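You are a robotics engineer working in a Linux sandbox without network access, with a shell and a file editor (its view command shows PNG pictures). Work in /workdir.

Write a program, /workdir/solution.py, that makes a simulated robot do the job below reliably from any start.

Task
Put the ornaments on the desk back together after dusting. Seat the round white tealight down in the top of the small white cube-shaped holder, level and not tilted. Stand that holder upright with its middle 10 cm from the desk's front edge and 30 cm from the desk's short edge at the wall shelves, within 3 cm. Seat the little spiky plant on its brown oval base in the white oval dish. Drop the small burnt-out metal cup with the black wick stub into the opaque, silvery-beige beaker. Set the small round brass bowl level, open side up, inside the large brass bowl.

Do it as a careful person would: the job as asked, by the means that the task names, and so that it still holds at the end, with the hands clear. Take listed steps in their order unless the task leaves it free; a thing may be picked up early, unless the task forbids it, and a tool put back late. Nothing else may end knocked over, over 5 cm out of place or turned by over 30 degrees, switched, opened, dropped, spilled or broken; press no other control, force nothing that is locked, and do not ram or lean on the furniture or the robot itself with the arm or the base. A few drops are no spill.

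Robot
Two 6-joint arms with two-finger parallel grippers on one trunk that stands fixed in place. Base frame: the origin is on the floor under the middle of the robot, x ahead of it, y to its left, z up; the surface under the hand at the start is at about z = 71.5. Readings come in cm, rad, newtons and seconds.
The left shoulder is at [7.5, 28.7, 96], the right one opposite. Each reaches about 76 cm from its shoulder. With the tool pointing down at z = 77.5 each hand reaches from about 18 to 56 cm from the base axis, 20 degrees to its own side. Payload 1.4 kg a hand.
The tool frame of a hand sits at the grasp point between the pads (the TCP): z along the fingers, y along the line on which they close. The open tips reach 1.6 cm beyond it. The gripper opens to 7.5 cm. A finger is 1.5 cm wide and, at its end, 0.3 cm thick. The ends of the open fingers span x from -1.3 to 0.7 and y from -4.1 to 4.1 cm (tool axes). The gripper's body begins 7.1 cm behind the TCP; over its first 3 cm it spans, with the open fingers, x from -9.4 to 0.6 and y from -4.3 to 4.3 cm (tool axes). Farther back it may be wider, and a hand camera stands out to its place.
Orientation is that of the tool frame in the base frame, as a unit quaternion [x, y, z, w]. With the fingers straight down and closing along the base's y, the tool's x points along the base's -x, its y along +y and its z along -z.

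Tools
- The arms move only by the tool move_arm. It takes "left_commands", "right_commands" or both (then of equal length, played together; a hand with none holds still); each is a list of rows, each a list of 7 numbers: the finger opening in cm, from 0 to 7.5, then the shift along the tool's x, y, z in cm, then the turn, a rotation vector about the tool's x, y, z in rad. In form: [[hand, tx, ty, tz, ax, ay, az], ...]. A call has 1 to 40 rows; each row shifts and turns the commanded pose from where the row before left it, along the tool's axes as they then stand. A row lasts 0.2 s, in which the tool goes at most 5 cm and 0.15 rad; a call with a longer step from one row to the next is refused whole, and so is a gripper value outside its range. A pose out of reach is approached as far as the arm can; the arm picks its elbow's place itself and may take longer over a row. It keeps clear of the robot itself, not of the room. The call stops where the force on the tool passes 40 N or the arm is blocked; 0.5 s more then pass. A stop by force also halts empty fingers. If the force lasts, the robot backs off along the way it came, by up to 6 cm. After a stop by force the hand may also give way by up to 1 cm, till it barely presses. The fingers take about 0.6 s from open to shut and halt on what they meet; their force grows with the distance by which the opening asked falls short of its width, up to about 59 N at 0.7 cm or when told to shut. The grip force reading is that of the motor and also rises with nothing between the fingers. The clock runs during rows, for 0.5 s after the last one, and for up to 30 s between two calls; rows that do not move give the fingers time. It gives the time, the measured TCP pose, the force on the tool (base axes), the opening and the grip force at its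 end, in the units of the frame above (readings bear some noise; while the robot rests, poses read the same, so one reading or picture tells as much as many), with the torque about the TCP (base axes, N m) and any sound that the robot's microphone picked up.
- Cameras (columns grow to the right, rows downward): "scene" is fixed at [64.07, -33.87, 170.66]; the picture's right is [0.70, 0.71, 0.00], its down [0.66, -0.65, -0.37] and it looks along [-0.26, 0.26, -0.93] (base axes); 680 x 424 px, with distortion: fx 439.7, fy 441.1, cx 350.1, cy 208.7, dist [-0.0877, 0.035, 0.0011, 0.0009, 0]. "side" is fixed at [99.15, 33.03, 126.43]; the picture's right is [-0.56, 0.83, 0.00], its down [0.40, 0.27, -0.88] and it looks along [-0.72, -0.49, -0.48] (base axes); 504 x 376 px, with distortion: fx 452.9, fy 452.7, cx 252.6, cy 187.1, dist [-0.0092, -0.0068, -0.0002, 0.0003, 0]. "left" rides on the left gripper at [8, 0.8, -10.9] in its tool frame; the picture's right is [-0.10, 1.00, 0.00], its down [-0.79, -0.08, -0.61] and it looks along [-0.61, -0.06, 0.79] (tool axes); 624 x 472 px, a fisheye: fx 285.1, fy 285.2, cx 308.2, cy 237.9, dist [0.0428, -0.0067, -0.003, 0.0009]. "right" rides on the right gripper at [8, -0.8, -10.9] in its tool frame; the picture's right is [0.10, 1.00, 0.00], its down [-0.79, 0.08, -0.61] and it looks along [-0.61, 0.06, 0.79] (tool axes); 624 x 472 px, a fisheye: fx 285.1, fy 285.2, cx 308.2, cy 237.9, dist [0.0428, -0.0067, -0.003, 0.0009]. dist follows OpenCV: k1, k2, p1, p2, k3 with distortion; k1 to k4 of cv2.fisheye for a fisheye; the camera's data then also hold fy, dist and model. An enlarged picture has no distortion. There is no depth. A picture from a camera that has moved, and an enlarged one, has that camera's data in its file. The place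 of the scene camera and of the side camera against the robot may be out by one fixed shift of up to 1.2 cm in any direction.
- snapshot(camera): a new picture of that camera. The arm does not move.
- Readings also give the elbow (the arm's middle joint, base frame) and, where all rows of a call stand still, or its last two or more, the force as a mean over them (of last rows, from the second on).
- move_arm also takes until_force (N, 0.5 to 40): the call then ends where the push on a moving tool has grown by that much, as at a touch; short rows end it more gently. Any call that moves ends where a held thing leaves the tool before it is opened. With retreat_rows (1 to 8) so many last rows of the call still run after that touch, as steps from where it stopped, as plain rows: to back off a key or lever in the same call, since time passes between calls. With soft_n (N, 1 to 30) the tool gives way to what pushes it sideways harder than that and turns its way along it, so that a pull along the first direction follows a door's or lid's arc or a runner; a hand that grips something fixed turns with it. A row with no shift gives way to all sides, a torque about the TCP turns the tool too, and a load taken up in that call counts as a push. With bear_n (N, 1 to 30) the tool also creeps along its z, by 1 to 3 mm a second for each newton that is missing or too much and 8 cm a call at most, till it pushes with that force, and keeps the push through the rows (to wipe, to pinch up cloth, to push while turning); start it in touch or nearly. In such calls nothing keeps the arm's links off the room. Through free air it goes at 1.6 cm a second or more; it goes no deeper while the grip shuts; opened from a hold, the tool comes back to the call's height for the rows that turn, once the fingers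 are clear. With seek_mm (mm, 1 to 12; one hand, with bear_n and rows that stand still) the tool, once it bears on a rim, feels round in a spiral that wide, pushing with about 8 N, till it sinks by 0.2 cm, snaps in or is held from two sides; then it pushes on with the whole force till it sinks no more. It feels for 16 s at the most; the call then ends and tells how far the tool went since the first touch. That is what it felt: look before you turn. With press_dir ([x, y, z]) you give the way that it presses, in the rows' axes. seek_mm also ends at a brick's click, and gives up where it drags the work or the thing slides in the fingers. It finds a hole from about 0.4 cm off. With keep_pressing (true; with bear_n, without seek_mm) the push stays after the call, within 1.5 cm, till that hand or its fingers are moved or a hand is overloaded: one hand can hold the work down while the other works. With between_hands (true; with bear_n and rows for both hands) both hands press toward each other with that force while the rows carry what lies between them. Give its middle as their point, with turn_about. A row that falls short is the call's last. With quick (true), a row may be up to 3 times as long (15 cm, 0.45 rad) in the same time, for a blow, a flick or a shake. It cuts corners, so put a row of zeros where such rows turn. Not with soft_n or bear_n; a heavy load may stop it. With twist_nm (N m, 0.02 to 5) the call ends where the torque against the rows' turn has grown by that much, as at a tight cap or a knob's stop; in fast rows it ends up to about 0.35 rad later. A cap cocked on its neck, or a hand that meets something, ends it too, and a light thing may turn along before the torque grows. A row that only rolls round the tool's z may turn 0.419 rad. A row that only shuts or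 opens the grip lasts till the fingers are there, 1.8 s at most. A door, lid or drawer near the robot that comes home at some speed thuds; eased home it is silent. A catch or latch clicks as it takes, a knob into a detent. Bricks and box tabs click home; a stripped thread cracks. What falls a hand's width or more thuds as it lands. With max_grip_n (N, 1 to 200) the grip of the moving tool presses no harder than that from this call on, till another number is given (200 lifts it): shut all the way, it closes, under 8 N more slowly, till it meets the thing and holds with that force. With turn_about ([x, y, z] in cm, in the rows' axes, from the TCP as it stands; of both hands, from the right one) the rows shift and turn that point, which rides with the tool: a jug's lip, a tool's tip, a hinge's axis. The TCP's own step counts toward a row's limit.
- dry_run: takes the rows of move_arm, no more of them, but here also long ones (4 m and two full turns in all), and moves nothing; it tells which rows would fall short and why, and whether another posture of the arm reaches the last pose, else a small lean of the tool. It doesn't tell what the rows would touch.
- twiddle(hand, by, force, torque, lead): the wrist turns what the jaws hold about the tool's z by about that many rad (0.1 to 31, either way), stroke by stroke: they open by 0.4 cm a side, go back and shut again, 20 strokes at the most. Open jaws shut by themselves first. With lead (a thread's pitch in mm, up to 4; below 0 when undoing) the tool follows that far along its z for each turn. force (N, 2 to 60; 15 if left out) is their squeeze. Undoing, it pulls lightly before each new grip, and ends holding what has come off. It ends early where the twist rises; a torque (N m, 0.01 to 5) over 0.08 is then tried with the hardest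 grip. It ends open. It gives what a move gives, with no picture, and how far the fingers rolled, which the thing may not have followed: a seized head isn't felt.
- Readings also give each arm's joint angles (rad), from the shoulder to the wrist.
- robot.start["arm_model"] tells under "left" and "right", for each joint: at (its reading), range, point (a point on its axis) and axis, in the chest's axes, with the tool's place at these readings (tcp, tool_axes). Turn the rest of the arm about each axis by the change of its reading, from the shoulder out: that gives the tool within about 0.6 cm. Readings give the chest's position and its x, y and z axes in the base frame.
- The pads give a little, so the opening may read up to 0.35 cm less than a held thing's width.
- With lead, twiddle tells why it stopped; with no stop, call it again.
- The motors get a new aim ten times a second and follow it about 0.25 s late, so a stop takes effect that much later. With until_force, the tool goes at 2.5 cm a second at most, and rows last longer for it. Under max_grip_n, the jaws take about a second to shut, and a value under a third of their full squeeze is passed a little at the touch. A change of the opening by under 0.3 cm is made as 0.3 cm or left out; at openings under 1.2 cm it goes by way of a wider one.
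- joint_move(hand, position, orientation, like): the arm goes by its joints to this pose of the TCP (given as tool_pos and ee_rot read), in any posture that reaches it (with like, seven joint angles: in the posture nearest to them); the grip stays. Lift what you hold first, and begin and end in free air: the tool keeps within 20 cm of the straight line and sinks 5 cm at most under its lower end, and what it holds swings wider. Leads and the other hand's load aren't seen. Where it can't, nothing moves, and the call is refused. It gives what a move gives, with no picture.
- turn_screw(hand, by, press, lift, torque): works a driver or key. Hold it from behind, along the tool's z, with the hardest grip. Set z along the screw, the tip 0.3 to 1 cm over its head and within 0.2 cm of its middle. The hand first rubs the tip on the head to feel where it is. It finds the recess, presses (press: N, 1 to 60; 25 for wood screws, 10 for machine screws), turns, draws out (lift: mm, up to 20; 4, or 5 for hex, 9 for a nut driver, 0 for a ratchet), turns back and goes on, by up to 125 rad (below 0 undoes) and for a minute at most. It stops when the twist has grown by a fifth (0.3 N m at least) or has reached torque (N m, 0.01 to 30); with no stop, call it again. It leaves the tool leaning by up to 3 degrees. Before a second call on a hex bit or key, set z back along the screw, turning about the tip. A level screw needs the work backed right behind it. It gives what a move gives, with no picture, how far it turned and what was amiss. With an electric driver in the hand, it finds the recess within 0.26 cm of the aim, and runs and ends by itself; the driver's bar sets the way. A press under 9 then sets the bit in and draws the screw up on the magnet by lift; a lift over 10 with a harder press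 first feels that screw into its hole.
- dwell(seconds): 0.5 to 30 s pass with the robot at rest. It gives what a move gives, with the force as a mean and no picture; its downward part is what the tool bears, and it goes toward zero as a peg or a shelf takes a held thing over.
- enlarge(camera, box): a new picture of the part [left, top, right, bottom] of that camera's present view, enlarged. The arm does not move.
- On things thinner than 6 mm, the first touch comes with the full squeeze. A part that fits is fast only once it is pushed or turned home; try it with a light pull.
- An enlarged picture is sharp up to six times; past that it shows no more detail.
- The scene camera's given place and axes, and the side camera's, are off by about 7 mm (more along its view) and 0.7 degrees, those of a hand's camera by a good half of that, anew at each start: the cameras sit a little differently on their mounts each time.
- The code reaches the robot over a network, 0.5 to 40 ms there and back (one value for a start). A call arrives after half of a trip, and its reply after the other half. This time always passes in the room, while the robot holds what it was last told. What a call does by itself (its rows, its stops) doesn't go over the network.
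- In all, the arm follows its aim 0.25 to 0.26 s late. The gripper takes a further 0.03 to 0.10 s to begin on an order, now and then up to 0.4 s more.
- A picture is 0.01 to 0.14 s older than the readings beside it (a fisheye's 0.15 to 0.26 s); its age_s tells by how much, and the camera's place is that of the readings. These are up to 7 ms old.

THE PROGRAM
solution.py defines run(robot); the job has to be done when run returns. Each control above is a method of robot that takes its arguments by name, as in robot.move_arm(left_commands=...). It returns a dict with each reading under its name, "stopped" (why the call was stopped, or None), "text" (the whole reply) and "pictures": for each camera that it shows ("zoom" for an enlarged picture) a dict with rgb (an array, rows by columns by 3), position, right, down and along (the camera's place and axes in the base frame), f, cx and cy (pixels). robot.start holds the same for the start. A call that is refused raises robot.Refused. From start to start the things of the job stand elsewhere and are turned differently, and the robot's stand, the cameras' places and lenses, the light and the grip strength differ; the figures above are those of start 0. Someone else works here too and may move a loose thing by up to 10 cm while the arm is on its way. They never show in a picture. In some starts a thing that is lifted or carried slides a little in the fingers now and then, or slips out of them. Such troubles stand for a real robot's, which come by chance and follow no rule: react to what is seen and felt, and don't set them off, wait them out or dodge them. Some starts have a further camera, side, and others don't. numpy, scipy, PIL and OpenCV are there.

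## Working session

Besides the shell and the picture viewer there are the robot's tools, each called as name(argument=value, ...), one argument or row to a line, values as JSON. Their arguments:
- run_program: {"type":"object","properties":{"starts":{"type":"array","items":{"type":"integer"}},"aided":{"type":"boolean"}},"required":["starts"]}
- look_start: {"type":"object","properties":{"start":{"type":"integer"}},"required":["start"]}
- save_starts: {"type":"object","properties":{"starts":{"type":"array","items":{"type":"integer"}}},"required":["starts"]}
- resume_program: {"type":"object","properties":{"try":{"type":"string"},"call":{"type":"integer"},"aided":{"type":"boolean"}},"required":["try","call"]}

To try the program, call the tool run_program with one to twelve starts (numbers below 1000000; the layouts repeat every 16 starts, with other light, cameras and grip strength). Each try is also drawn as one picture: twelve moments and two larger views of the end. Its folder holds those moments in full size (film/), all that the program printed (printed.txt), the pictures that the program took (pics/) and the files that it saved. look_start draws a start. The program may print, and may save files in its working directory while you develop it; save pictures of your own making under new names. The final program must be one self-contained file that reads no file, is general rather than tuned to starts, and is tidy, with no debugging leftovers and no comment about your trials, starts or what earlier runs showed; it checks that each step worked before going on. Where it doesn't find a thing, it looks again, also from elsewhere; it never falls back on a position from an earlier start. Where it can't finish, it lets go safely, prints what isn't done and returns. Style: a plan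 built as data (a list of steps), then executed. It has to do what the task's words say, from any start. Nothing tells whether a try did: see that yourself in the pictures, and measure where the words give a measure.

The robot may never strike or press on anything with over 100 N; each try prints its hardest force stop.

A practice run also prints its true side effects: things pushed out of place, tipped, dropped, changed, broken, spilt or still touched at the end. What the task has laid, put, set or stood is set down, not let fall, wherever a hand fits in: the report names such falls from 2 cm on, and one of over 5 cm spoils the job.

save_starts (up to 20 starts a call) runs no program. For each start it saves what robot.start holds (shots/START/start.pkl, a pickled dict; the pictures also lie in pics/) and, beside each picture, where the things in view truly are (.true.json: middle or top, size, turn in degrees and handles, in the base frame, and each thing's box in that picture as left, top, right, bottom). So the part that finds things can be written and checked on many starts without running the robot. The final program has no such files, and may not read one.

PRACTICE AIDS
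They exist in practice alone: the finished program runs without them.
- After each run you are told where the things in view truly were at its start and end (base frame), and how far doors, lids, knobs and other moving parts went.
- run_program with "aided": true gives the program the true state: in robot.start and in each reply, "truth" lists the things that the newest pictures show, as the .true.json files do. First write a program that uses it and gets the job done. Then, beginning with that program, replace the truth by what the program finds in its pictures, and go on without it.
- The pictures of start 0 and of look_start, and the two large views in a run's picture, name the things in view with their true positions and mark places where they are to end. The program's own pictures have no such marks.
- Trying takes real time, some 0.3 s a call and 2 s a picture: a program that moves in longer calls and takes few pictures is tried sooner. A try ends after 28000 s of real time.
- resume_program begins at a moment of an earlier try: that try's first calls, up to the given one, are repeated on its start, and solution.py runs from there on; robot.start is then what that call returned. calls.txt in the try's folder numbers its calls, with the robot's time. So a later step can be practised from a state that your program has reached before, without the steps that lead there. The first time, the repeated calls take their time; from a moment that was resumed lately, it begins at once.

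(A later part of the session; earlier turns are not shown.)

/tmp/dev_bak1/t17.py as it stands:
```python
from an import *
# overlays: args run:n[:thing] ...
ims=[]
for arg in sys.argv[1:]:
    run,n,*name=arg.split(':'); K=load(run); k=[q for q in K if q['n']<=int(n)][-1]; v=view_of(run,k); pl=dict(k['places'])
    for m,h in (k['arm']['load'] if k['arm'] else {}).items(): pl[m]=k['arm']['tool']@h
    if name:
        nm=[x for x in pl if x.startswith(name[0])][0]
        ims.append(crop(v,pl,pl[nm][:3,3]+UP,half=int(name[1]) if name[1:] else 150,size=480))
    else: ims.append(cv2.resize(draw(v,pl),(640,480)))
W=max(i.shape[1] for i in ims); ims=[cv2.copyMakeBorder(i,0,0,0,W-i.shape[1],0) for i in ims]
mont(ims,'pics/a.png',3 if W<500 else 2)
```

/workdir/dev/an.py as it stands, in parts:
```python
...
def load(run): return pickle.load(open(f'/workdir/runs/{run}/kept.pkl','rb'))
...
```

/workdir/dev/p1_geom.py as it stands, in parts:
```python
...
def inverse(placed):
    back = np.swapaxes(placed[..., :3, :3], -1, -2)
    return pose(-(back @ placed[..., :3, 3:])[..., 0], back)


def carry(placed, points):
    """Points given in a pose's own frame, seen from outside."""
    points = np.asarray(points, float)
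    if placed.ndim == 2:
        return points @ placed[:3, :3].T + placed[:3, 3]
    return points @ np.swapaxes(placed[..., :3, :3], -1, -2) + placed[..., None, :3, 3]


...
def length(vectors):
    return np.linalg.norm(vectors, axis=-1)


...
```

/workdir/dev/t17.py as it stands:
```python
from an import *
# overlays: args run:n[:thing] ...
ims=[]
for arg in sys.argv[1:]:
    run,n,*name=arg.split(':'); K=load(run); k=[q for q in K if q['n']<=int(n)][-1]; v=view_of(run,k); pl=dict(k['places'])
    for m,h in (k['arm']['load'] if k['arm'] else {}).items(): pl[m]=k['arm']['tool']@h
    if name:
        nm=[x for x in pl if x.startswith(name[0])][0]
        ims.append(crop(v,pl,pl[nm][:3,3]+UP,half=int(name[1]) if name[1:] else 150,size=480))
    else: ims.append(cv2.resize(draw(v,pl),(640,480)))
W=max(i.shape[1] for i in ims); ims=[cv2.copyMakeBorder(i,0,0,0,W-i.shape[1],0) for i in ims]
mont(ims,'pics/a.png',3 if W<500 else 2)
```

```bash
cd /workdir; cat dev/p5_map.py dev/harness.py sm.py
```

```text
# ---------------------------------------------------------------- the map

FOUND = 0.5                                       # support that a thing needs to count as found
CONFIRMED = 0.4                                   # support that it needs where it has just been put
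DOUBTFUL = 0.3                                    # support under which it is looked for nearby
GONE = 0.18                                       # support under which it is surely not there
PLAY_IN_GRIP = np.array([0.0, 0.04, 0.25, 2 * DEG, 4 * DEG, 1.5 * DEG])

# Searches for a hand's pose: how much higher each begins and how wide its rounds are, in units of the doubt.
SEARCHES = ((0, ()), (0, (1, 0.3)), (-1.2, (1, 0.3)), (1.2, (1, 0.3)), (0, (2, 0.6, 0.2)), (0, (3, 1, 0.3)))


class Map:
    """Where the desk and the things are, kept up to date from the cameras."""

    def __init__(self, robot):
        self.robot = robot
        self.cameras = [camera for camera in ("scene", "side") if camera in robot.start["pictures"]]
        self.places = {}
        self.contents = {}                        # things seen from close by in their containers, in those frames
        self.last_seen = {}
        self.missed = Counter()                   # how often a hand's camera did not see a thing at its place
        self.rough = set()                        # things that only a hand's camera has seen at their places

    def riders(self, name):
        return [content for content in self.contents if CONTAINERS[content] == name]

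    def put(self, name, placed):
        """Note a thing's place, turned as little as its looks allow; what it holds goes with it."""
        options = placed @ likenesses(name)
        placed = options[(options[:, :3, 0] @ self.last_seen.get(name, placed)[:3, 0]).argmax()]
        self.places[name] = self.last_seen[name] = placed
        for rider in self.riders(name):
            self.places[rider] = self.last_seen[rider] = placed @ self.contents[rider]

    def remembered(self, name):
        return [upright(self.last_seen[name])] if name in self.last_seen else []

    def is_home(self, name):
        return name in CONTAINERS and name in self.places and container_of(name, self.places) == CONTAINERS[name]

    def fixed_view(self):
        """The whole picture of the first fixed camera that shows the desk, and enlargements of the work area."""
        for camera in self.cameras:
            whole = Picture(self.robot.snapshot(camera=camera)["pictures"][camera])
            view = View([whole], whole.stated_pose)
            desk = self.places["desk"] if "desk" in self.places else find_desk(view)
            if desk is not None:
                break
        else:
            raise Trouble("the desk's corner is not seen")
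        self.places["desk"], self.cameras = desk, [camera]
        area = view.pixels(whole, carry(desk, list(product(np.arange(-3, 42, 3), np.arange(-92, 4, 3), [0, 8]))))
        area, size = area[whole.shows(area)], np.array(whole.free.shape[::-1])
        low, span, tile = area.min(0), np.ptp(area, axis=0), size * 0.35
        counts = np.ceil(span / (tile - 12)).astype(int)
        for index in product(*map(range, counts)):
            corner = np.clip(low + (np.array(index) + 0.5) * span / counts - tile / 2, 0, size - tile)
            if ((area > corner + 8) & (area < corner + tile - 8)).all(1).sum() > 5:
                box = np.r_[corner, corner + tile].astype(int).tolist()
                view.add(Picture(self.robot.enlarge(camera=camera, box=box)["pictures"]["zoom"]))
        return view

    def survey(self):
        """Find every thing anew with the fixed camera. Small things in containers do not show to it."""
        view = self.fixed_view()
        overhead, desk = Overhead(view, 8), desk_colour(view, self.places)
        self.places, self.rough = {"desk": self.places["desk"]}, set()
        for name in SEARCH_ORDER:
            others = {other: placed for other, placed in self.places.items() if other != name}
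            allowed = [None, CONTAINERS.get(name)] if SHAPES[name].radius > 3 and name not in self.places else [None]
            guesses = [guess for guess in overhead.guesses(name, desk) + self.remembered(name)
                       if container_of(name, {**others, name: guess}) in allowed]
            placed, score = find_thing(view, name, others, guesses)
            note("survey", name, score, placed)  # DEV
            if score > (FOUND + 0.2 if name in self.places else FOUND):
                self.contents.pop(name, None)
                self.put(name, placed)
        keep("survey", view, self.places)  # DEV

    def find_near(self, view, name, middle, reach=13, least=FOUND):
        """Look for a thing around a point in a hand's view."""
        if view.camera[2, 3] < DESK_Z + SHAPES[name].height + 4:
            return False
        x, y = middle[:2]
        reach += SHAPES[name].radius
        others = {other: placed for other, placed in self.places.items() if other not in [name, *self.riders(name)]}
        overhead = Overhead(view, 8, (x - 2 * reach, x + 2 * reach, y - 2 * reach, y + 2 * reach))
        guesses = overhead.guesses(name, desk_colour(view, others)) + self.remembered(name)
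        guesses += [placed for other, placed in others.items() if fits_in(name, other)]
        placed, score = find_thing(view, name, others, [guess for guess in guesses
                                                        if length(guess[:2, 3] - middle[:2]) < reach])
        note("find_near", name, score, placed)  # DEV
        if score > least:
            self.put(name, placed)
            self.rough.add(name)
            self.contents.pop(name, None)
            if self.is_home(name):
                self.contents[name] = inverse(self.places[CONTAINERS[name]]) @ self.places[name]
        return score > least

    def carry_along(self, arm, view):
        for name, held in arm.load.items():
            self.places[name] = self.last_seen[name] = view.camera @ inverse(arm.mount) @ held

    def watch_load(self, arm, view):
        """Measure how far the carried thing has slid down or swung between the pads."""
        self.carry_along(arm, view)
        name, *riders = arm.load
        into = inverse(pinch(view.camera @ inverse(arm.mount)))
        places = {other: into @ placed for other, placed in self.places.items()}
        whole, hinge, results = View(view.pictures[:1], into @ view.camera), np.zeros(3), []
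        for slide in np.arange(0, max(places[name][2, 3] + SHAPES[name].height, 0) + 0.8, 0.5):
            start = {other: shifted(placed, -slide * UP * (other in arm.load)) for other, placed in places.items()}
            placed, backed, shown = whole.refined(name, start, PLAY_IN_GRIP, 0.4, hinge)
            results.append((backed * (shown > 0.1) - 0.04 * (slide > 0) - 0.015 * slide, placed))
        backed, places[name] = max(results, key=lambda result: result[0])
        if backed > DOUBTFUL:
            if len(view.pictures) > 1:
                View(view.pictures, whole.camera).fit(places, {name: PLAY_IN_GRIP / 2}, hinge=hinge)
            arm.load[name] = arm.mount @ inverse(whole.camera) @ places[name]
            arm.load.update({rider: arm.load[name] @ self.contents[rider] for rider in riders})
            self.carry_along(arm, view)
        note("load", name, [result[0] for result in results], arm.load[name])  # DEV

    def slack(self, names):
        return {name: freedom_of(name, 0.8 if name in self.rough else 0.15) for name in names}

    def supports(self, view, names, places):
        """The support of each thing that is well in view, and the mean over all."""
        seen = {name: view.support(name, places) for name in names}
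        weights = [shown for _, shown in seen.values()]
        mean = np.dot([backed for backed, _ in seen.values()], weights) / max(sum(weights), 0.5)
        return {name: backed for name, (backed, shown) in seen.items() if shown > 0.3}, mean

    def locate_hand(self, arm, view):
        """Find the camera's pose from the things in view; tells the support of each."""
        names = [name for name in arm.outside(self.places) if name not in self.contents]
        pivot, doubt, results = arm.tool[:3, 3], arm.doubt(), []
        for rise, widths in SEARCHES:
            trial = View(view.pictures[:1], shifted(view.camera, rise * doubt[2] * UP))
            for width in widths:
                self.carry_along(arm, trial)
                lines = [line for name in names for line in trial.lines(name, self.places)]
                spread = doubt * width * [1, 1, 0.3 if rise else 1, 1, 1, 1]
                change = trial.search(lines, self.places, spread, pivot, max(width, 0.3))
                trial.camera = nudged(trial.camera, -change, pivot)
            self.carry_along(arm, trial)
            places = dict(self.places)
            trial.fit(places, self.slack(names), doubt, pivot, view.camera)
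            supports, mean = self.supports(trial, names, places)
            surprise = length(nudge_between(view.camera, trial.camera, pivot) / doubt)
            results.append((mean - 0.012 * surprise, trial.camera, supports))
            if len(results) >= 4 and max(result[0] for result in results) > 0.55:
                break
        mean, view.camera, supports = max(results, key=lambda result: result[0])
        note("locate", [round(result[0], 2) for result in results], {name[:5]: round(value, 2) for name, value in supports.items()})  # DEV
        if mean < 0.35:
            raise Trouble(f"the {arm.side} hand's view does not match the map")
        self.carry_along(arm, view)
        return supports

    def check(self, view, name, backed, needed):
        """Look for a thing nearby if it does not show at its place; tells whether it was moved."""
        was = self.places[name]
        if backed > DOUBTFUL or name == "desk":
            return False
        if self.find_near(view, name, was[:3, 3]):
            return difference(was, self.places[name])[0] > 1.5
        if backed < GONE and (needed or self.missed[name] < 2):
            self.missed[name] += 1
            raise Trouble(f"the {name} is not where it was")
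        return False

    def look(self, arm, focus=None, enlarged=False):
        """Correct the hand's pose, its load's and that of the thing in focus. Gives the view and what was moved."""
        view = arm.view()
        supports = self.locate_hand(arm, view)
        arm.correct(view.camera @ inverse(arm.mount))
        if focus in supports.keys() - {"desk"}:
            placed, supports[focus], _ = view.refined(focus, self.places, freedom_of(focus, 0.4))
            if supports[focus] > DOUBTFUL:
                self.put(focus, placed)
        moved = [name for name, backed in supports.items() if self.check(view, name, backed, name == focus)]
        if enlarged:
            arm.enlarge(view, carry(self.places[focus], UP * SHAPES[focus].height))
            places = dict(self.places)
            view.fit(places, self.slack([*supports, focus]), spread_of(0.2, 0.2, 0.5 * DEG, 0.5 * DEG), arm.tool[:3, 3])
            self.put(focus, places[focus])
            arm.correct(view.camera @ inverse(arm.mount))
        if arm.load:
            self.watch_load(arm, view)
        keep("look", view, self.places, arm)  # DEV
        return view, moved


# ---- DEV harness
import pickle, time, traceback
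np.set_printoptions(precision=2, suppress=True, linewidth=200)
_LOG = open("log.txt", "w"); _KEPT = []; _STATE = {"n": 0, "t": 0, "truth": None, "pic": 0}
def _fmt(v):
    if isinstance(v, np.ndarray) and v.shape == (4, 4): return f"{v[:3,3]} yaw {yaw_of(v)/DEG:.0f} tilt {tilt_of(v)/DEG:.1f}"
    if isinstance(v, (float, np.floating)): return f"{v:.2f}"
    if isinstance(v, (list, tuple)): return "[" + " ".join(map(_fmt, v)) + "]"
    if isinstance(v, dict): return "{" + " ".join(f"{k}:{_fmt(x)}" for k, x in v.items()) + "}"
    return str(v)
def note(*a): print(f"#{_STATE['n']} {_STATE['t']:.0f}s", *map(_fmt, a), file=_LOG, flush=True)
def keep(tag, view, places, arm=None):
    _KEPT.append(dict(tag=tag, n=_STATE["n"], camera=view.camera.copy(), places={k: v.copy() for k, v in places.items()}, truth=_STATE["truth"],
        pics=[p.data for p in view.pictures], arm=arm and dict(side=arm.side, gap=arm.gap, tool=arm.tool, reading=arm.reading, mount=arm.mount, load=dict(arm.load))))
    if arm: note("drift", arm.offset, turn_vector(arm.twist) / DEG, "tool", arm.tool[:3, 3])
_init = Picture.__init__
def _init2(self, data):
    _init(self, data); self.data = {k: v for k, v in data.items() if k != "rgb"}
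Picture.__init__ = _init2
class _Spy:
    def __init__(s, robot): s._r = robot; s.start = robot.start; s.Refused = robot.Refused
    def __getattr__(s, name):
        def call(**k):
            r = getattr(s._r, name)(**k); _STATE["n"] += 1; _STATE["t"] = r.get("t", _STATE["t"])
            for p in r.get("pictures", {}).values(): p["call"] = _STATE["n"]; _STATE["pic"] += 1; p["index"] = _STATE["pic"]
            if name == "snapshot" and r.get("truth"): _STATE["truth"] = r["truth"]
            if name == "move_arm":
                h = "left" if "left_commands" in k else "right"; rows = np.array(k[h + "_commands"])
                print(f"   m{_STATE['n']} {h[0]} n={len(rows)} g={rows[0,0]:.1f} d={rows[:,1:4].sum(0)} pos={r[h+'_tool_pos']} F={r[h+'_force']} gap={r[h+'_finger_gap']} gf={r[h+'_finger_force']}",
                      r["stopped"] or "", [x for x in r if "sound" in x and r[x]] and str([r[x] for x in r if "sound" in x]) or "", file=_LOG, flush=True)
            return r
        return call
_run = run
def run(robot):
    t0 = time.time()
    try: _run(_Spy(robot))
    except Exception: note(traceback.format_exc()); print(traceback.format_exc()[-400:])
    finally:
        pickle.dump(_KEPT, open("kept.pkl", "wb")); note("real", time.time() - t0, "cpu", time.process_time())
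import sys,glob,re,os
sys.path.insert(0,'/workdir/dev')
from an import *
# one line per run: inspections, final truth, troubles
for d in sorted(glob.glob(f'runs/{sys.argv[1]}_start*'),key=lambda d:int(d.split('start')[1])):
    L=open(d+'/log.txt').read().splitlines(); out=[]
    for i,l in enumerate(L):
        if ' inspect ' in l:
            f=[x for x in L[max(0,i-2):i] if 'find_near' in x]; m=re.findall(r'[\d.]+',l.split('inspect')[1])
            out.append('/'.join(re.search(r' (\d\.\d\d) ',x).group(1)[1:] for x in f)+f"({float(m[0]):.1f},{float(m[1]):.1f},{float(m[2])/DEG:.0f})")
    T={}
    for k in load(os.path.basename(d)): T.update(tru(k))
    print(d[9:].ljust(8),' '.join(out),'| tilt',[int(T[n][3]) for n in ('tealight','holder','plant','burnt-out cup','small bowl') if n in T],L[-1].split('s ',1)[-1])
    for l in L:
        if 'TROUBLE' in l or 'MOVED' in l or 'Error' in l: print('     ',l[:150])
```

```bash
cd /workdir; python sm.py 014; grep -n "TROUBLE" runs/014_start54/log.txt | head -3; n=$(grep -n "TROUBLE" runs/014_start54/log.txt | head -1 | cut -d: -f1); head -$((n+12)) runs/014_start54/log.txt | cut -c1-230 | tail -90
```

```text
start35  .96(0.2,0.3,0) .70/.95(0.2,0.0,0) .62(0.6,0.4,3) .51(0.1,0.0,1) .98(0.7,0.1,2) | tilt [0, 0, 0, 0, 0] real 848.71 cpu 95.77
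start45  .84(0.4,0.4,4) .65/.89(0.6,0.0,0) .53(0.7,0.0,1) .71(0.3,0.2,3) .99(0.9,0.0,1) | tilt [0, 0, 0, 0, 0] real 841.92 cpu 99.98
start46  .93(0.1,0.2,1) .61/.98(0.2,0.0,0) .62(0.2,0.2,1) .99(0.1,0.1,0) .99(0.2,0.0,1) | tilt [0, 0, 0, 0, 0] real 805.06 cpu 95.00
start47  .97(0.1,0.5,1) .54/.81(0.5,0.0,0) .61(0.3,0.1,2) .52(0.2,0.0,0) .94(0.8,0.1,1) | tilt [0, 0, 0, 0, 0] real 876.75 cpu 102.07
start49  .98(0.1,0.3,1) .70/.79(0.2,0.0,0) .57(0.4,0.5,4) .97(0.1,0.1,2) .98(0.8,0.0,1) | tilt [0, 0, 0, 0, 0] real 839.85 cpu 93.70
start50  .99(0.3,0.3,2) .69/.99(0.2,0.0,0) .63(0.6,0.2,1) .70(0.2,0.2,1) .98(0.5,0.1,2) | tilt [0, 0, 0, 0, 0] real 787.19 cpu 94.25
start52  .97(0.0,0.4,2) .69/.97(0.1,0.0,0) .62(0.5,0.5,5) .95(0.2,0.1,1) .98(0.6,0.1,3) | tilt [0, 0, 0, 0, 0] real 830.31 cpu 100.77
      #210 316s MOVED the small bowl was moved
start54  .65(0.0,0.1,1) .97(0.2,0.1,1) .99(0.4,0.1,1) | tilt [180, 87, 0, 0, 0] real 1369.19 cpu 191.94
      #58 98s TROUBLE the holder is not where it was
      #134 238s TROUBLE the holder is not found
      #209 364s TROUBLE the holder is not found
      #217 371s TROUBLE the holder is still missing
      #225 381s TROUBLE the holder is still missing
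      #230 381s TROUBLE the holder is still missing
      #235 381s TROUBLE the holder is still missing
      #240 381s TROUBLE the holder is still missing
      #284 466s TROUBLE the holder is still missing
      #289 466s TROUBLE the holder is still missing
      #338 549s TROUBLE the holder is still missing
      #343 549s TROUBLE the holder is still missing
      #390 629s TROUBLE the holder is still missing
      #395 629s TROUBLE the holder is still missing
start55  .94(0.1,0.6,7) .69/.89(0.1,0.0,0) .59(0.3,0.1,0) .97(0.1,0.1,0) .98(0.8,0.2,1) | tilt [0, 0, 0, 0, 0] real 792.36 cpu 98.71
start56  .92(0.2,0.4,1) .63/.95(0.2,0.0,0) .65(0.2,0.4,3) .98(0.6,0.1,1) | tilt [0, 0, 0, 0, 0] real 826.51 cpu 105.72
      #183 299s TROUBLE the burnt-out cup is not seen at its place
84:#58 98s TROUBLE the holder is not where it was
194:#134 238s TROUBLE the holder is not found
303:#209 364s TROUBLE the holder is not found
#7 9s survey holder 0.89 [28.74 -1.11 71.5 ] yaw 63 tilt 0.0
#7 9s survey plant 0.78 [29.13 24.12 71.5 ] yaw -103 tilt 0.0
#7 9s survey burnt-out cup 0.93 [34.42 -8.15 71.5 ] yaw -0 tilt 0.0
#7 9s survey tealight 0.94 [42.7   5.15 71.5 ] yaw 0 tilt 0.0
#7 9s grip left 0 9.20
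#7 9s grip left 0 9.20
   m8 l n=1 g=7.5 d=[0. 0. 0.] pos=[17.96, 51.94, 102.04] F=[-0.1, -1.4, -1.1] gap=7.5 gf=0.1  
   m9 l n=24 g=7.5 d=[ 28.17 -44.78  14.62] pos=[42.64, 4.98, 87.93] F=[5.9, -3.3, 0.8] gap=7.5 gf=0.2  
#10 23s locate [0.32 0.76 0.77 0.76] {desk:0.72 large:0.89 beake:0.90 plant:0.70 teali:0.74}
#10 23s drift [0.14 1.14 0.11] [ 0.97  1.58 -2.74] tool [42.78  6.12 88.04]
   m11 l n=7 g=7.5 d=[ 0.83 -0.48  3.  ] pos=[42.77, 4.07, 85.04] F=[-1.1, 1.4, 1.3] gap=7.5 gf=0.1  
#12 26s locate [0.80 0.80 0.80 0.80] {beake:0.87 plant:0.72 teali:0.80}
#12 26s drift [0.07 1.08 0.05] [ 1.02  1.1  -2.63] tool [42.84  5.15 85.09]
   m13 l n=7 g=7.5 d=[0.13 0.09 3.  ] pos=[42.7, 4.01, 81.93] F=[1.0, -0.6, 1.2] gap=7.5 gf=0.0  
#14 29s locate [0.76 0.77 0.76 0.76] {beake:0.86 plant:0.66 teali:0.73}
#14 29s drift [0.04 1.04 0.01] [ 1.11  0.94 -2.66] tool [42.74  5.05 81.94]
   m15 l n=7 g=7.5 d=[-0.01  0.02  3.  ] pos=[42.86, 3.94, 79.23] F=[-0.2, 0.6, 1.4] gap=7.5 gf=0.0  
#16 32s locate [0.73 0.73 0.73 0.73] {beake:0.90 plant:0.66 teali:0.66}
#16 32s drift [-0.02  0.98 -0.05] [ 1.06  1.04 -2.96] tool [42.84  4.92 79.18]
   m17 l n=5 g=5.8 d=[-0.2   0.16  1.43] pos=[42.8, 4.05, 77.7] F=[0.2, 0.0, 2.3] gap=5.8 gf=0.0  
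#18 34s locate [0.71 0.71 0.71 0.71] {beake:0.91 plant:0.58 teali:0.67}
#18 34s drift [-0.05  0.99 -0.05] [ 1.15  1.03 -2.81] tool [42.75  5.04 77.65]
#18 34s close_in 13 [0.07 0.15 0.1 ] 0.22
   m19 l n=7 g=5.8 d=[-0.13  0.01  3.  ] pos=[42.94, 4.03, 74.71] F=[0.2, -1.4, 1.6] gap=5.8 gf=0.1  
   m20 l n=4 g=5.8 d=[-0.11  0.14  0.91] pos=[42.92, 4.18, 73.91] F=[1.0, -1.4, 1.3] gap=5.8 gf=0.1  
#21 39s locate [0.66 0.66 0.67 0.66] {beake:0.91 plant:0.55 teali:0.66}
#22 39s drift [ 0.03  1.05 -0.28] [ 1.36  1.36 -2.65] tool [42.95  5.23 73.63]
#22 39s close_in 13 [-0.14 -0.01  0.12] 0.50
   m23 l n=1 g=0.0 d=[0. 0. 0.] pos=[42.89, 4.24, 73.56] F=[2.4, -2.2, 0.3] gap=3.69 gf=9.6  
#24 42s locate [0.63 0.62 0.62 0.62] {beake:0.90 plant:0.53 teali:0.56}
#25 42s drift [ 0.11  1.05 -0.38] [ 1.43  1.64 -2.44] tool [43.    5.29 73.18]
   m26 l n=9 g=0.0 d=[ 0.01  0.03 -3.  ] pos=[42.12, 4.6, 75.37] F=[-0.6, -0.3, -2.0] gap=3.69 gf=9.4  
#27 45s locate [0.69 0.70 0.71 0.70] {beake:0.91 plant:0.61}
#27 45s load tealight [0.77 0.72 0.67 0.37] [0.3  0.   1.71] yaw -120 tilt 179.1
#27 45s drift [ 0.02  1.1  -0.21] [ 1.12  1.45 -2.54] tool [42.14  5.7  75.16]
   m28 l n=7 g=0.0 d=[ 0.03  0.2  -6.  ] pos=[42.04, 4.7, 81.39] F=[1.9, -1.1, -2.2] gap=3.69 gf=9.8  
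   m29 l n=40 g=0.0 d=[ 2.64 -7.49 -1.25] pos=[29.02, -2.91, 82.55] F=[1.8, -3.6, 0.0] gap=3.69 gf=9.4  
   m30 l n=2 g=0.0 d=[0. 0. 0.] pos=[29.02, -2.9, 82.55] F=[2.6, -3.7, -0.5] gap=3.69 gf=9.8  
#31 57s locate [0.84 0.85 0.85 0.85] {desk:0.85 small:0.90 beake:0.84 holde:0.83 plant:0.75 burnt:0.88}
#31 57s load tealight [0.74 0.70 0.68 0.32] [ 0.31 -0.01  1.72] yaw -120 tilt 178.3
#31 57s drift [ 0.31  0.8  -0.13] [ 0.87  0.66 -2.58] tool [29.33 -2.1  82.42]
   m32 l n=6 g=0.0 d=[-0.31 -1.26  1.53] pos=[28.06, -1.94, 80.97] F=[0.9, -4.1, -1.5] gap=3.69 gf=9.4  
   m33 l n=4 g=0.0 d=[ 0.11  0.07 -0.02] pos=[28.12, -1.9, 80.99] F=[1.3, -3.2, -1.8] gap=3.69 gf=10.3  
#34 61s locate [0.83 0.83 0.82 0.82] {desk:0.88 small:0.90 beake:0.78 holde:0.81 plant:0.70 burnt:0.87}
#35 61s load tealight [0.75 0.70 0.68 0.47] [0.3  0.01 1.67] yaw -120 tilt 179.1
#35 61s drift [ 0.14  0.75 -0.16] [ 0.67  0.16 -2.59] tool [28.26 -1.15 80.83]
#35 61s close_in 13 [ 0.24 -0.06 -0.  ] 1.38
   m36 l n=4 g=0.0 d=[0.19 0.16 0.01] pos=[28.28, -1.84, 80.98] F=[-1.6, 0.6, -1.2] gap=3.69 gf=9.6  
   m37 l n=4 g=0.0 d=[ 0.02  0.14 -0.  ] pos=[28.5, -1.98, 81.12] F=[-0.8, 1.5, -1.1] gap=3.69 gf=9.8  
   m38 l n=4 g=0.0 d=[-0.11 -0.1   0.13] pos=[28.41, -2.09, 81.12] F=[0.5, -0.9, 0.6] gap=3.69 gf=9.2  
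   m39 l n=4 g=0.0 d=[ 0.02 -0.16  0.13] pos=[28.48, -2.15, 81.11] F=[1.3, -2.6, 0.2] gap=3.69 gf=9.6  
   m40 l n=4 g=0.0 d=[-0.02 -0.25  0.12] pos=[28.29, -1.8, 80.74] F=[2.1, -3.3, -0.6] gap=3.69 gf=9.2  
   m41 l n=4 g=0.0 d=[-0.01  0.17 -0.24] pos=[28.25, -1.74, 80.74] F=[-0.4, 0.8, -1.7] gap=3.69 gf=9.2  
#42 70s locate [0.85 0.85 0.85 0.85] {desk:0.91 small:0.90 beake:0.79 holde:0.82 plant:0.71 burnt:0.89}
#43 70s load tealight [0.75 0.71 0.69 0.36] [0.3  0.01 1.68] yaw -120 tilt 179.2
#43 70s drift [ 0.19  0.82 -0.06] [ 0.74  0.15 -2.55] tool [28.44 -0.92 80.68]
#43 70s close_in 13 [ 0.05 -0.27  0.14] 1.82
   m44 l n=4 g=0.0 d=[-0.08  0.27 -0.13] pos=[28.31, -1.97, 80.97] F=[-0.4, 1.3, -1.7] gap=3.69 gf=10.1  
#45 72s locate [0.84 0.84 0.84 0.84] {desk:0.89 small:0.90 beake:0.79 holde:0.81 plant:0.68 burnt:0.87}
#46 72s load tealight [0.74 0.70 0.71 0.35] [0.3  0.01 1.68] yaw -120 tilt 179.1
#46 72s drift [ 0.26  0.85 -0.08] [ 0.68  0.27 -2.55] tool [28.57 -1.12 80.89]
#46 72s close_in 13 [-0.08 -0.08 -0.07] 1.70
   m47 l n=4 g=0.0 d=[-0.02 -0.    0.5 ] pos=[28.4, -2.14, 80.95] F=[0.0, 1.2, 0.1] gap=3.69 gf=9.7  
   m48 l n=4 g=0.0 d=[-0.03 -0.03  0.5 ] pos=[28.32, -2.18, 80.48] F=[-2.5, 4.8, -0.9] gap=3.69 gf=9.6  
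   m49 l n=4 g=0.0 d=[-0.   -0.06  0.5 ] pos=[28.36, -2.2, 80.15] F=[-0.8, 2.4, 1.6] gap=3.69 gf=9.8  
   m50 l n=4 g=0.0 d=[-0.02 -0.11  0.5 ] pos=[28.43, -2.39, 79.79] F=[0.3, -1.1, 1.0] gap=3.69 gf=10.1  
   m51 l n=4 g=0.0 d=[-0.03 -0.4   0.49] pos=[28.22, -2.07, 79.22] F=[-0.2, 0.5, 0.7] gap=3.69 gf=9.2  
#52 80s locate [0.83 0.82 0.83 0.82] {desk:0.91 small:0.87 beake:0.82 holde:0.77 plant:0.61 burnt:0.89}
#53 80s load tealight [0.78 0.74 0.72 0.45] [0.29 0.01 1.67] yaw -120 tilt 179.2
#53 80s drift [ 0.3   0.85 -0.11] [ 0.62 -0.11 -2.33] tool [28.52 -1.22 79.11]
#53 80s close_in 13 [-0.05  0.03  0.1 ] 0.86
   m54 l n=1 g=5.0 d=[0. 0. 0.] pos=[28.18, -2.01, 79.16] F=[0.8, -0.6, 0.5] gap=4.35 gf=0.0  
   m55 l n=10 g=5.0 d=[-0.1   0.06 -7.5 ] pos=[28.0, -1.48, 85.36] F=[0.2, -1.2, -3.6] gap=4.35 gf=0.1  
   m56 l n=1 g=7.5 d=[0. 0. 0.] pos=[28.03, -1.58, 85.47] F=[1.8, -2.4, -3.0] gap=4.37 gf=0.1  
   m57 l n=16 g=7.5 d=[-3.26  3.41 -4.59] pos=[28.81, -6.45, 91.05] F=[-2.5, 6.0, -2.8] gap=4.37 gf=0.0  
#58 98s locate [0.56 0.56 0.56 0.56] {large:0.93 small:0.80 beake:0.85 holde:0.03 burnt:0.84 teali:0.01}
#58 98s find_near holder 0.26 [ 27.45 -16.89  71.5 ] yaw 41 tilt 0.0
#58 98s TROUBLE the holder is not where it was
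   m59 l n=1 g=7.5 d=[0. 0. 0.] pos=[28.82, -6.46, 91.05] F=[-3.8, 6.0, -2.4] gap=4.37 gf=0.0  
   m60 l n=9 g=7.5 d=[-0.25  0.03 -5.49] pos=[28.79, -6.36, 96.41] F=[-3.7, 5.7, -3.8] gap=4.39 gf=0.0  
   m61 l n=30 g=7.5 d=[21.46 37.63 -6.61] pos=[17.61, 51.78, 102.33] F=[-2.0, -3.0, -4.2] gap=4.39 gf=0.1  
#66 109s survey large bowl 0.89 [ 53.22 -23.21  71.5 ] yaw -0 tilt 0.0
#66 109s survey small bowl 0.92 [ 30.45 -29.56  71.5 ] yaw -0 tilt 0.0
#66 109s survey dish 0.68 [43.71 28.48 71.5 ] yaw 90 tilt 0.0
#66 109s survey beaker 0.85 [43.2 -6.3 71.5] yaw 0 tilt 0.0
#66 109s survey holder 0.41 [71.06 20.65 71.5 ] yaw 6 tilt 0.0
#66 109s survey plant 0.79 [29.08 23.93 71.5 ] yaw -103 tilt 0.0
#66 109s survey burnt-out cup 0.94 [34.41 -8.15 71.5 ] yaw -0 tilt 0.0
#66 109s survey tealight 0.46 [ 72.46 -14.61  71.5 ] yaw -0 tilt 0.0
   m67 l n=1 g=7.5 d=[0. 0. 0.] pos=[17.62, 51.81, 102.35] F=[-1.2, -3.0, -3.7] gap=4.39 gf=0.0  
```

View /workdir/runs/014_start54/film.png

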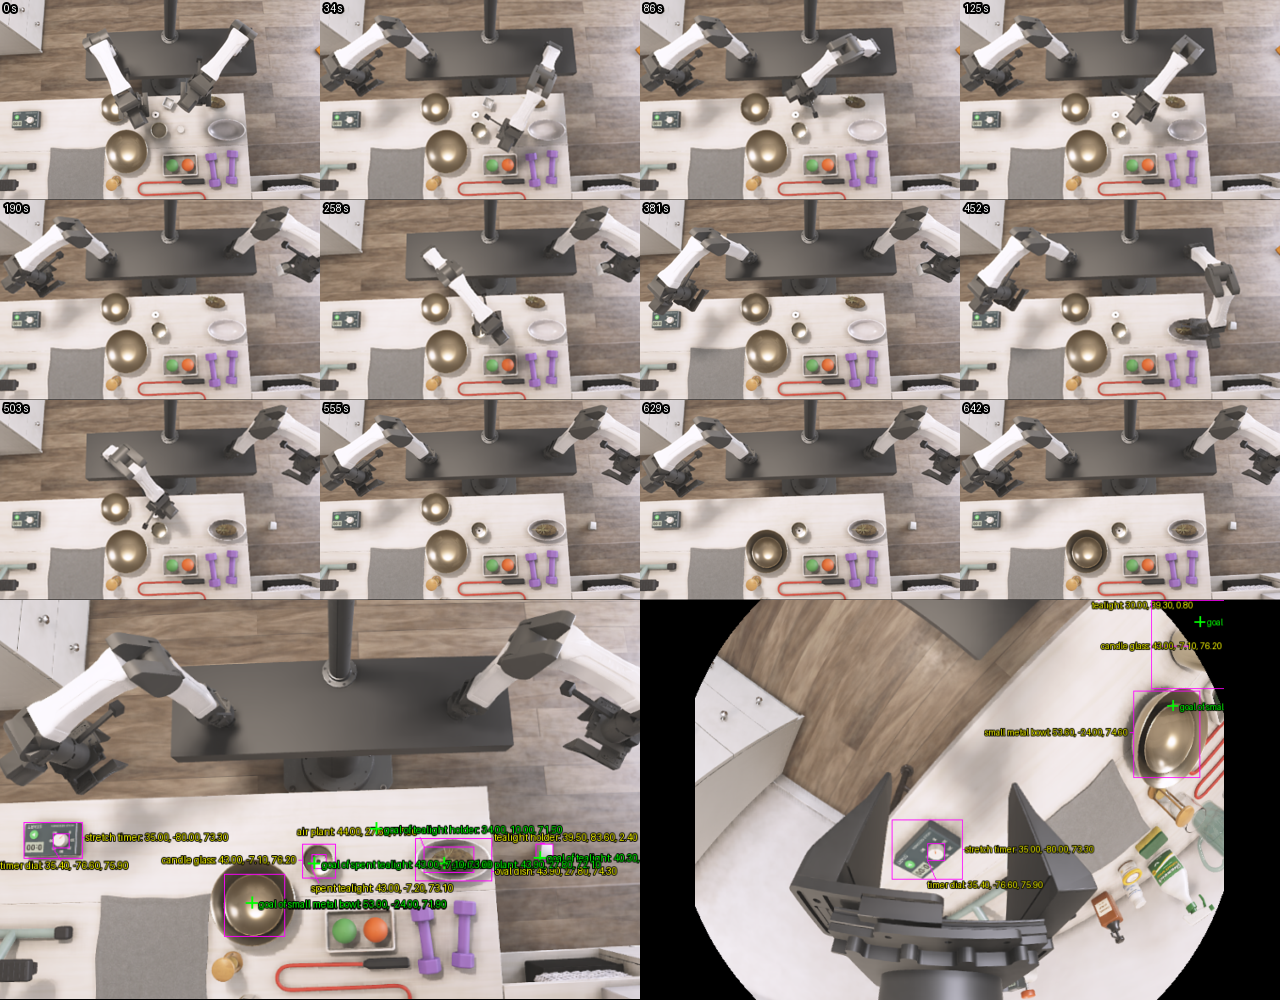

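```bash
cd /workdir; cat > dev/an6.py <<'E'
import sys,glob,re,collections
import numpy as np
D=collections.defaultdict(list)
for b in sys.argv[1:]:
  for d in glob.glob(f'runs/{b}_start*'):
    prev=None
    for l in open(d+'/log.txt'):
        m=re.match(r'\s+m(\d+) (\w) n=(\d+) g=([\d.]+) .* gap=([-\d.]+) gf=([-\d.]+)',l)
        if m:
            g,gap=float(m[4]),float(m[5])
            if m[3]=='1' and prev==0 and g>0: D[g].append((round(gap-g,2),d[5:]+':'+m[1]))
            prev=g
for g,v in sorted(D.items()):
    v.sort(); print(g,len(v),v[:4],v[-1])
E
python dev/an6.py 009 010 013 014; grep -n -B12 -A14 "TROUBLE" runs/014_start56/log.txt | cut -c1-200
```

```text
1.6 40 [(-0.06, '009_start16:212'), (-0.05, '010_start26:192'), (-0.05, '010_start27:235'), (-0.05, '013_start23:206')] (0.05, '014_start52:252')
5.0 75 [(-0.65, '014_start54:54'), (-0.16, '010_start45:144'), (-0.12, '010_start35:41'), (-0.11, '009_start16:175')] (0.01, '013_start25:46')
6.4 36 [(-0.1, '010_start22:80'), (-0.1, '010_start33:98'), (-0.09, '009_start15:104'), (-0.09, '009_start8:95')] (0.01, '009_start14:102')
6.9 36 [(-0.06, '010_start28:162'), (-0.06, '014_start46:131'), (-0.06, '014_start52:136'), (-0.04, '009_start18:139')] (0.06, '014_start35:153')
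279-#177 291s locate [0.76 0.76 0.76 0.75] {large:0.73 dish:0.82 beake:0.72 holde:0.79}
280-#177 291s load burnt-out cup [0.77 0.74 0.73] [0.45 0.01 2.02] yaw 144 tilt 140.4
281-#177 291s drift [ 0.29 -1.75  0.54] [ 2.5  -0.78 -2.91] tool [55.32 -2.84 82.84]
282-#177 291s close_in 13 [-0.08  0.07 -0.06] 0.97
283-   m178 r n=1 g=5.0 d=[0. 0. 0.] pos=[55.02, -1.08, 82.17] F=[0.5, -0.4, 1.3] gap=4.94 gf=0.0  
284-   m179 r n=9 g=5.0 d=[-3.54 -0.01 -4.21] pos=[54.7, -1.12, 85.61] F=[0.2, -0.6, -1.9] gap=4.94 gf=0.0  
285-   m180 r n=1 g=7.5 d=[0. 0. 0.] pos=[54.73, -1.16, 85.62] F=[0.1, -0.6, -1.5] gap=7.5 gf=0.1  
286-   m181 r n=32 g=7.5 d=[ -0.65  -7.55 -11.43] pos=[52.33, -3.37, 89.64] F=[2.8, 0.8, -1.6] gap=7.5 gf=0.0  
287-#182 299s locate [0.11 0.78 0.29 0.79] {large:0.89 dish:0.84 beake:0.80}
288-#182 299s drift [ 1.44 -0.7   2.57] [ 4.27 -5.39 -3.33] tool [53.77 -4.07 92.21]
289-#183 299s drift [ 1.44 -0.7   2.57] [ 4.27 -5.39 -3.33] tool [53.77 -4.07 92.21]
290-#183 299s find_near burnt-out cup 0.25 [57.28 -4.96 72.21] yaw -0 tilt 1.8
291:#183 299s TROUBLE the burnt-out cup is not seen at its place
292-   m184 r n=1 g=7.5 d=[0. 0. 0.] pos=[52.51, -3.23, 89.12] F=[4.9, 3.0, -1.0] gap=7.5 gf=0.1  
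293-   m185 r n=9 g=7.5 d=[-2.4   0.07 -4.95] pos=[52.93, -2.99, 91.5] F=[-2.9, -1.3, 0.7] gap=7.5 gf=0.0  
294-   m186 r n=25 g=7.5 d=[  2.21 -57.74 -12.64] pos=[17.4, -51.66, 102.61] F=[-1.7, 4.0, -3.6] gap=7.5 gf=0.1  
295-#191 307s survey large bowl 0.89 [ 62.01 -21.2   71.5 ] yaw 0 tilt 0.0
296-#191 307s survey small bowl 0.93 [ 40.62 -26.12  71.5 ] yaw -0 tilt 0.0
297-#191 307s survey dish 0.83 [52.74 30.03 71.5 ] yaw 85 tilt 0.0
298-#191 307s survey beaker 0.72 [56.17 -2.   71.5 ] yaw 0 tilt 0.0
299-#191 307s survey holder 0.88 [44.86 13.78 71.5 ] yaw 60 tilt 0.0
300-#191 307s survey plant 0.32 [72.2   9.83 71.5 ] yaw -66 tilt 0.0
301-#191 307s survey burnt-out cup 0.31 [68.18 -1.86 71.5 ] yaw -0 tilt 0.0
302-#191 307s survey tealight 0.44 [71.68  3.01 71.5 ] yaw -0 tilt 0.0
303-   m192 l n=1 g=7.5 d=[0. 0. 0.] pos=[17.86, 51.85, 102.03] F=[0.6, -0.5, -0.3] gap=7.5 gf=0.1  
304-   m193 l n=23 g=7.5 d=[ 30.95 -42.98  10.99] pos=[49.66, 8.62, 92.6] F=[-4.5, 0.9, -1.2] gap=7.5 gf=0.0  
305-#194 319s locate [0.75 0.75 0.75 0.75] {desk:0.87 dish:0.81 beake:0.70 holde:0.71}
```

```bash
cd /workdir; python dev/t17.py 014_start56:183 014_start56:183:beaker; grep -n "drift" runs/014_start56/log.txt | sed -n 38,52p | cut -c1-150
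```

```text
206:#130 215s drift [ 1.14 -1.64 -0.03] [-0.61  0.6  -0.45] tool [52.8  30.93 77.91]
211:#132 218s drift [ 1.06 -1.64 -0.03] [-0.48  0.73 -0.65] tool [52.67 30.87 76.3 ]
219:#138 229s drift [ 1.13 -1.76  0.07] [-0.37  0.6  -0.43] tool [53.29 25.56 91.09]
220:#139 229s drift [ 1.13 -1.76  0.07] [-0.37  0.6  -0.43] tool [53.29 25.56 91.09]
237:#148 250s drift [ 0.45 -1.21  0.55] [ 3.13 -1.78 -3.14] tool [38.69 -9.79 88.15]
240:#150 253s drift [ 0.48 -1.22  0.36] [ 2.96 -2.04 -3.45] tool [38.02 -9.46 84.73]
243:#152 256s drift [ 0.52 -1.21  0.33] [ 2.97 -2.05 -3.52] tool [38.2  -9.04 81.9 ]
246:#154 259s drift [ 0.56 -1.25  0.44] [ 3.1  -1.94 -3.49] tool [38.06 -9.1  78.93]
249:#156 262s drift [ 0.72 -1.18  0.32] [ 3.11 -2.17 -3.55] tool [38.34 -8.89 77.28]
255:#161 267s drift [ 0.86 -1.29  0.26] [ 3.34 -2.09 -3.42] tool [38.45 -9.   73.36]
259:#164 270s drift [ 0.92 -1.39  0.27] [ 3.44 -1.79 -3.29] tool [38.57 -8.92 73.32]
263:#166 273s drift [ 0.76 -1.29  0.39] [ 3.29 -1.46 -3.41] tool [38.17 -9.07 75.57]
268:#169 280s drift [ 0.27 -1.61  0.54] [ 2.52 -0.91 -2.83] tool [54.65 -1.26 86.66]
273:#172 285s drift [ 0.25 -1.71  0.58] [ 2.56 -0.91 -2.86] tool [55.28 -2.82 84.27]
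281:#177 291s drift [ 0.29 -1.75  0.54] [ 2.5  -0.78 -2.91] tool [55.32 -2.84 82.84]
```

View /workdir/pics/a.png

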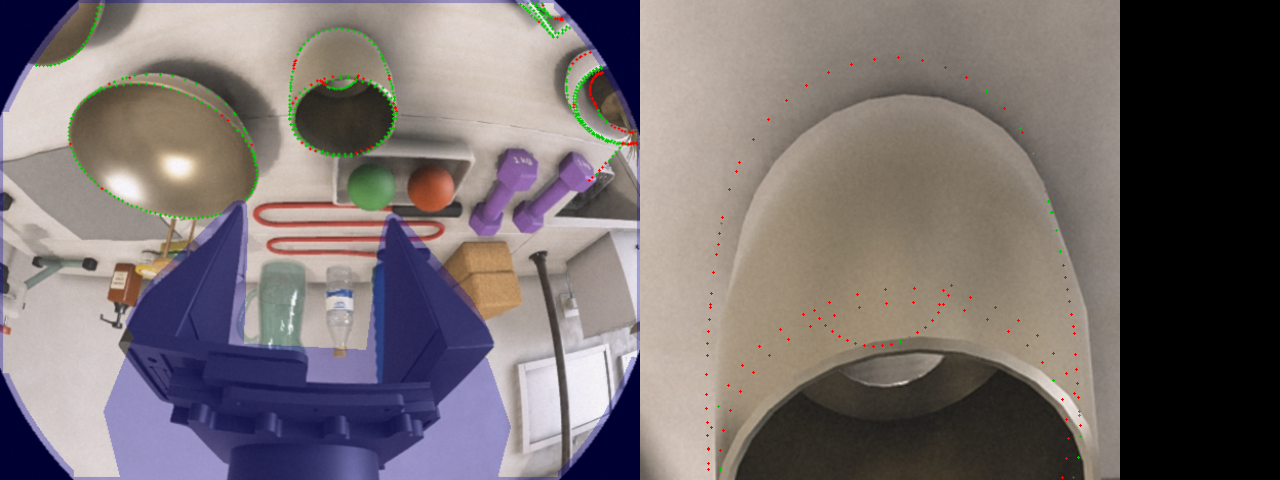

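```bash
cd /workdir; cat dev/an.py | head -40; cat > dev/an7.py <<'E'
import sys,glob,os
sys.path.insert(0,'/workdir/dev')
from an import *
out=[]
for b in sys.argv[1:]:
  for d in glob.glob(f'runs/{b}_start*'):
    r=os.path.basename(d); M={}
    for k in load(r):
        if not k['arm']: continue
        P=[]
        for p in k['pics']:
            axes=np.array([p['right'],p['down'],p['along']],float).T
            P.append(np.array(p['position']))
        own=carry(inverse(k['arm']['reading']),P[0])
        nominal=np.array([8,0.8*(1 if k['arm']['side']=='left' else -1),-10.9])
        M.setdefault(k['arm']['side'],[]).append((own,length(P[-1]-P[0]),r,k['n']))
    for s,v in M.items():
        med=np.median([x[0] for x in v],0)
        out+=[(round(float(length(x[0]-med)),2),round(float(x[1]),2),x[2],x[3]) for x in v]
out.sort(reverse=True); print(len(out),out[:14]); print(np.percentile([o[0] for o in out],[50,90,99]))
out.sort(key=lambda o:-o[1]); print(out[:10])
E
python dev/an7.py 013 014; sed -n 176,186p runs/014_start56/calls.txt | cut -c1-300
```

```text
from common import *
HALF={'tealight':.85,'burnt-out cup':.75,'holder':3.0,'small bowl':2.67,'large bowl':3.75,'beaker':4.75,'dish':2.75,'plant':5.75}
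def load(run): return pickle.load(open(f'/workdir/runs/{run}/kept.pkl','rb'))
def tru(k): return {NAMES[t['name']]:np.r_[t['centre'][:2],t['foot_top_z'][0],t['tilt'],t['yaw']] for t in k['truth'] or [] if t['name'] in NAMES and 'centre' in t}
def view_of(run,k,mask=True):
    files=sorted(glob.glob(f'/workdir/runs/{run}/pics/*.png')); files=[f for f in files if not os.path.basename(f).startswith('000')]
    pics=[]
    for d in k['pics']:
        p=Picture({**d,'rgb':cv2.imread(files[d['index']-1])[...,::-1].copy()})
        if k['arm'] and mask:
            a=Arm.__new__(Arm); a.gap=k['arm']['gap']; a.mount=k['arm']['mount']; a.without_hand(p)
        pics.append(p)
    v=View(pics[:1],k['camera'].copy())
    for p in pics[1:]: v.add(p)
    return v
def crop(v,places,point,i=-1,half=150,size=520,names=None):
    p=v.pictures[i]; k=size/(2*half); u=(v.pixels(p,point)*k).astype(int); h=size//2; H,W=(np.array(p.free.shape)*k).astype(int); u=np.clip(u,[0,0],[W,H])
    return cv2.copyMakeBorder(draw(v,places,p,k,names),h,h,h,h,0)[u[1]:u[1]+size,u[0]:u[0]+size]
if __name__=='__main__':
    run=sys.argv[1]; K=load(run); T0=tru(K[0]); off=np.mean([K[0]['places'][n][:2,3]-T0[n][:2] for n in T0 if n in K[0]['places']],0)
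    for k in K:
        a=k['arm']
        if a and a['load']:
            n=list(a['load'])[0]; T=tru(k); e=a['tool']@a['load'][n]; c=CONTAINERS.get(n)
            if n not in T: continue
            o=k['places'][c][:2,3]-T[c][:2] if c in T else off
            print(k['n'],n[:6],'err',np.r_[e[:2,3]-o,e[2,3]]-T[n][:3],'tilt',round(tilt_of(e)/DEG,1),T[n][3],'held',a['load'][n][:3,3],'read-true z',round(a['reading'][2,3]-T[n][2],2),len(k['pics']))
1324 [(0.32, 0.01, '014_start54', 46), (0.31, 0.01, '014_start54', 43), (0.3, 0.01, '014_start54', 53), (0.3, 0.0, '013_start23', 74), (0.29, 0.0, '014_start54', 35), (0.29, 0.0, '014_start46', 31), (0.29, 0.0, '013_start23', 72), (0.29, 0.0, '013_start23', 40), (0.28, 0.01, '014_start46', 44), (0.28, 0.0, '014_start54', 31), (0.27, 0.01, '014_start46', 38), (0.26, 0.01, '014_start46', 91), (0.26, 0.0, '014_start50', 111), (0.26, 0.0, '014_start49', 106)]
[0.09 0.19 0.26]
[(0.04, 0.46, '014_start56', 183), (0.05, 0.27, '013_start40', 214), (0.11, 0.02, '014_start56', 48), (0.1, 0.02, '014_start35', 247), (0.32, 0.01, '014_start54', 46), (0.31, 0.01, '014_start54', 43), (0.3, 0.01, '014_start54', 53), (0.28, 0.01, '014_start46', 44), (0.27, 0.01, '014_start46', 38), (0.26, 0.01, '014_start46', 91)]
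176 290.9 s move_arm
177 290.9 s snapshot
178 292.6 s move_arm
179 294.9 s move_arm
180 295.8 s move_arm
181 298.6 s move_arm
182 298.6 s snapshot
183 299.3 s enlarge
184 300.3 s move_arm
185 301.0 s move_arm
186 306.6 s move_arm
```

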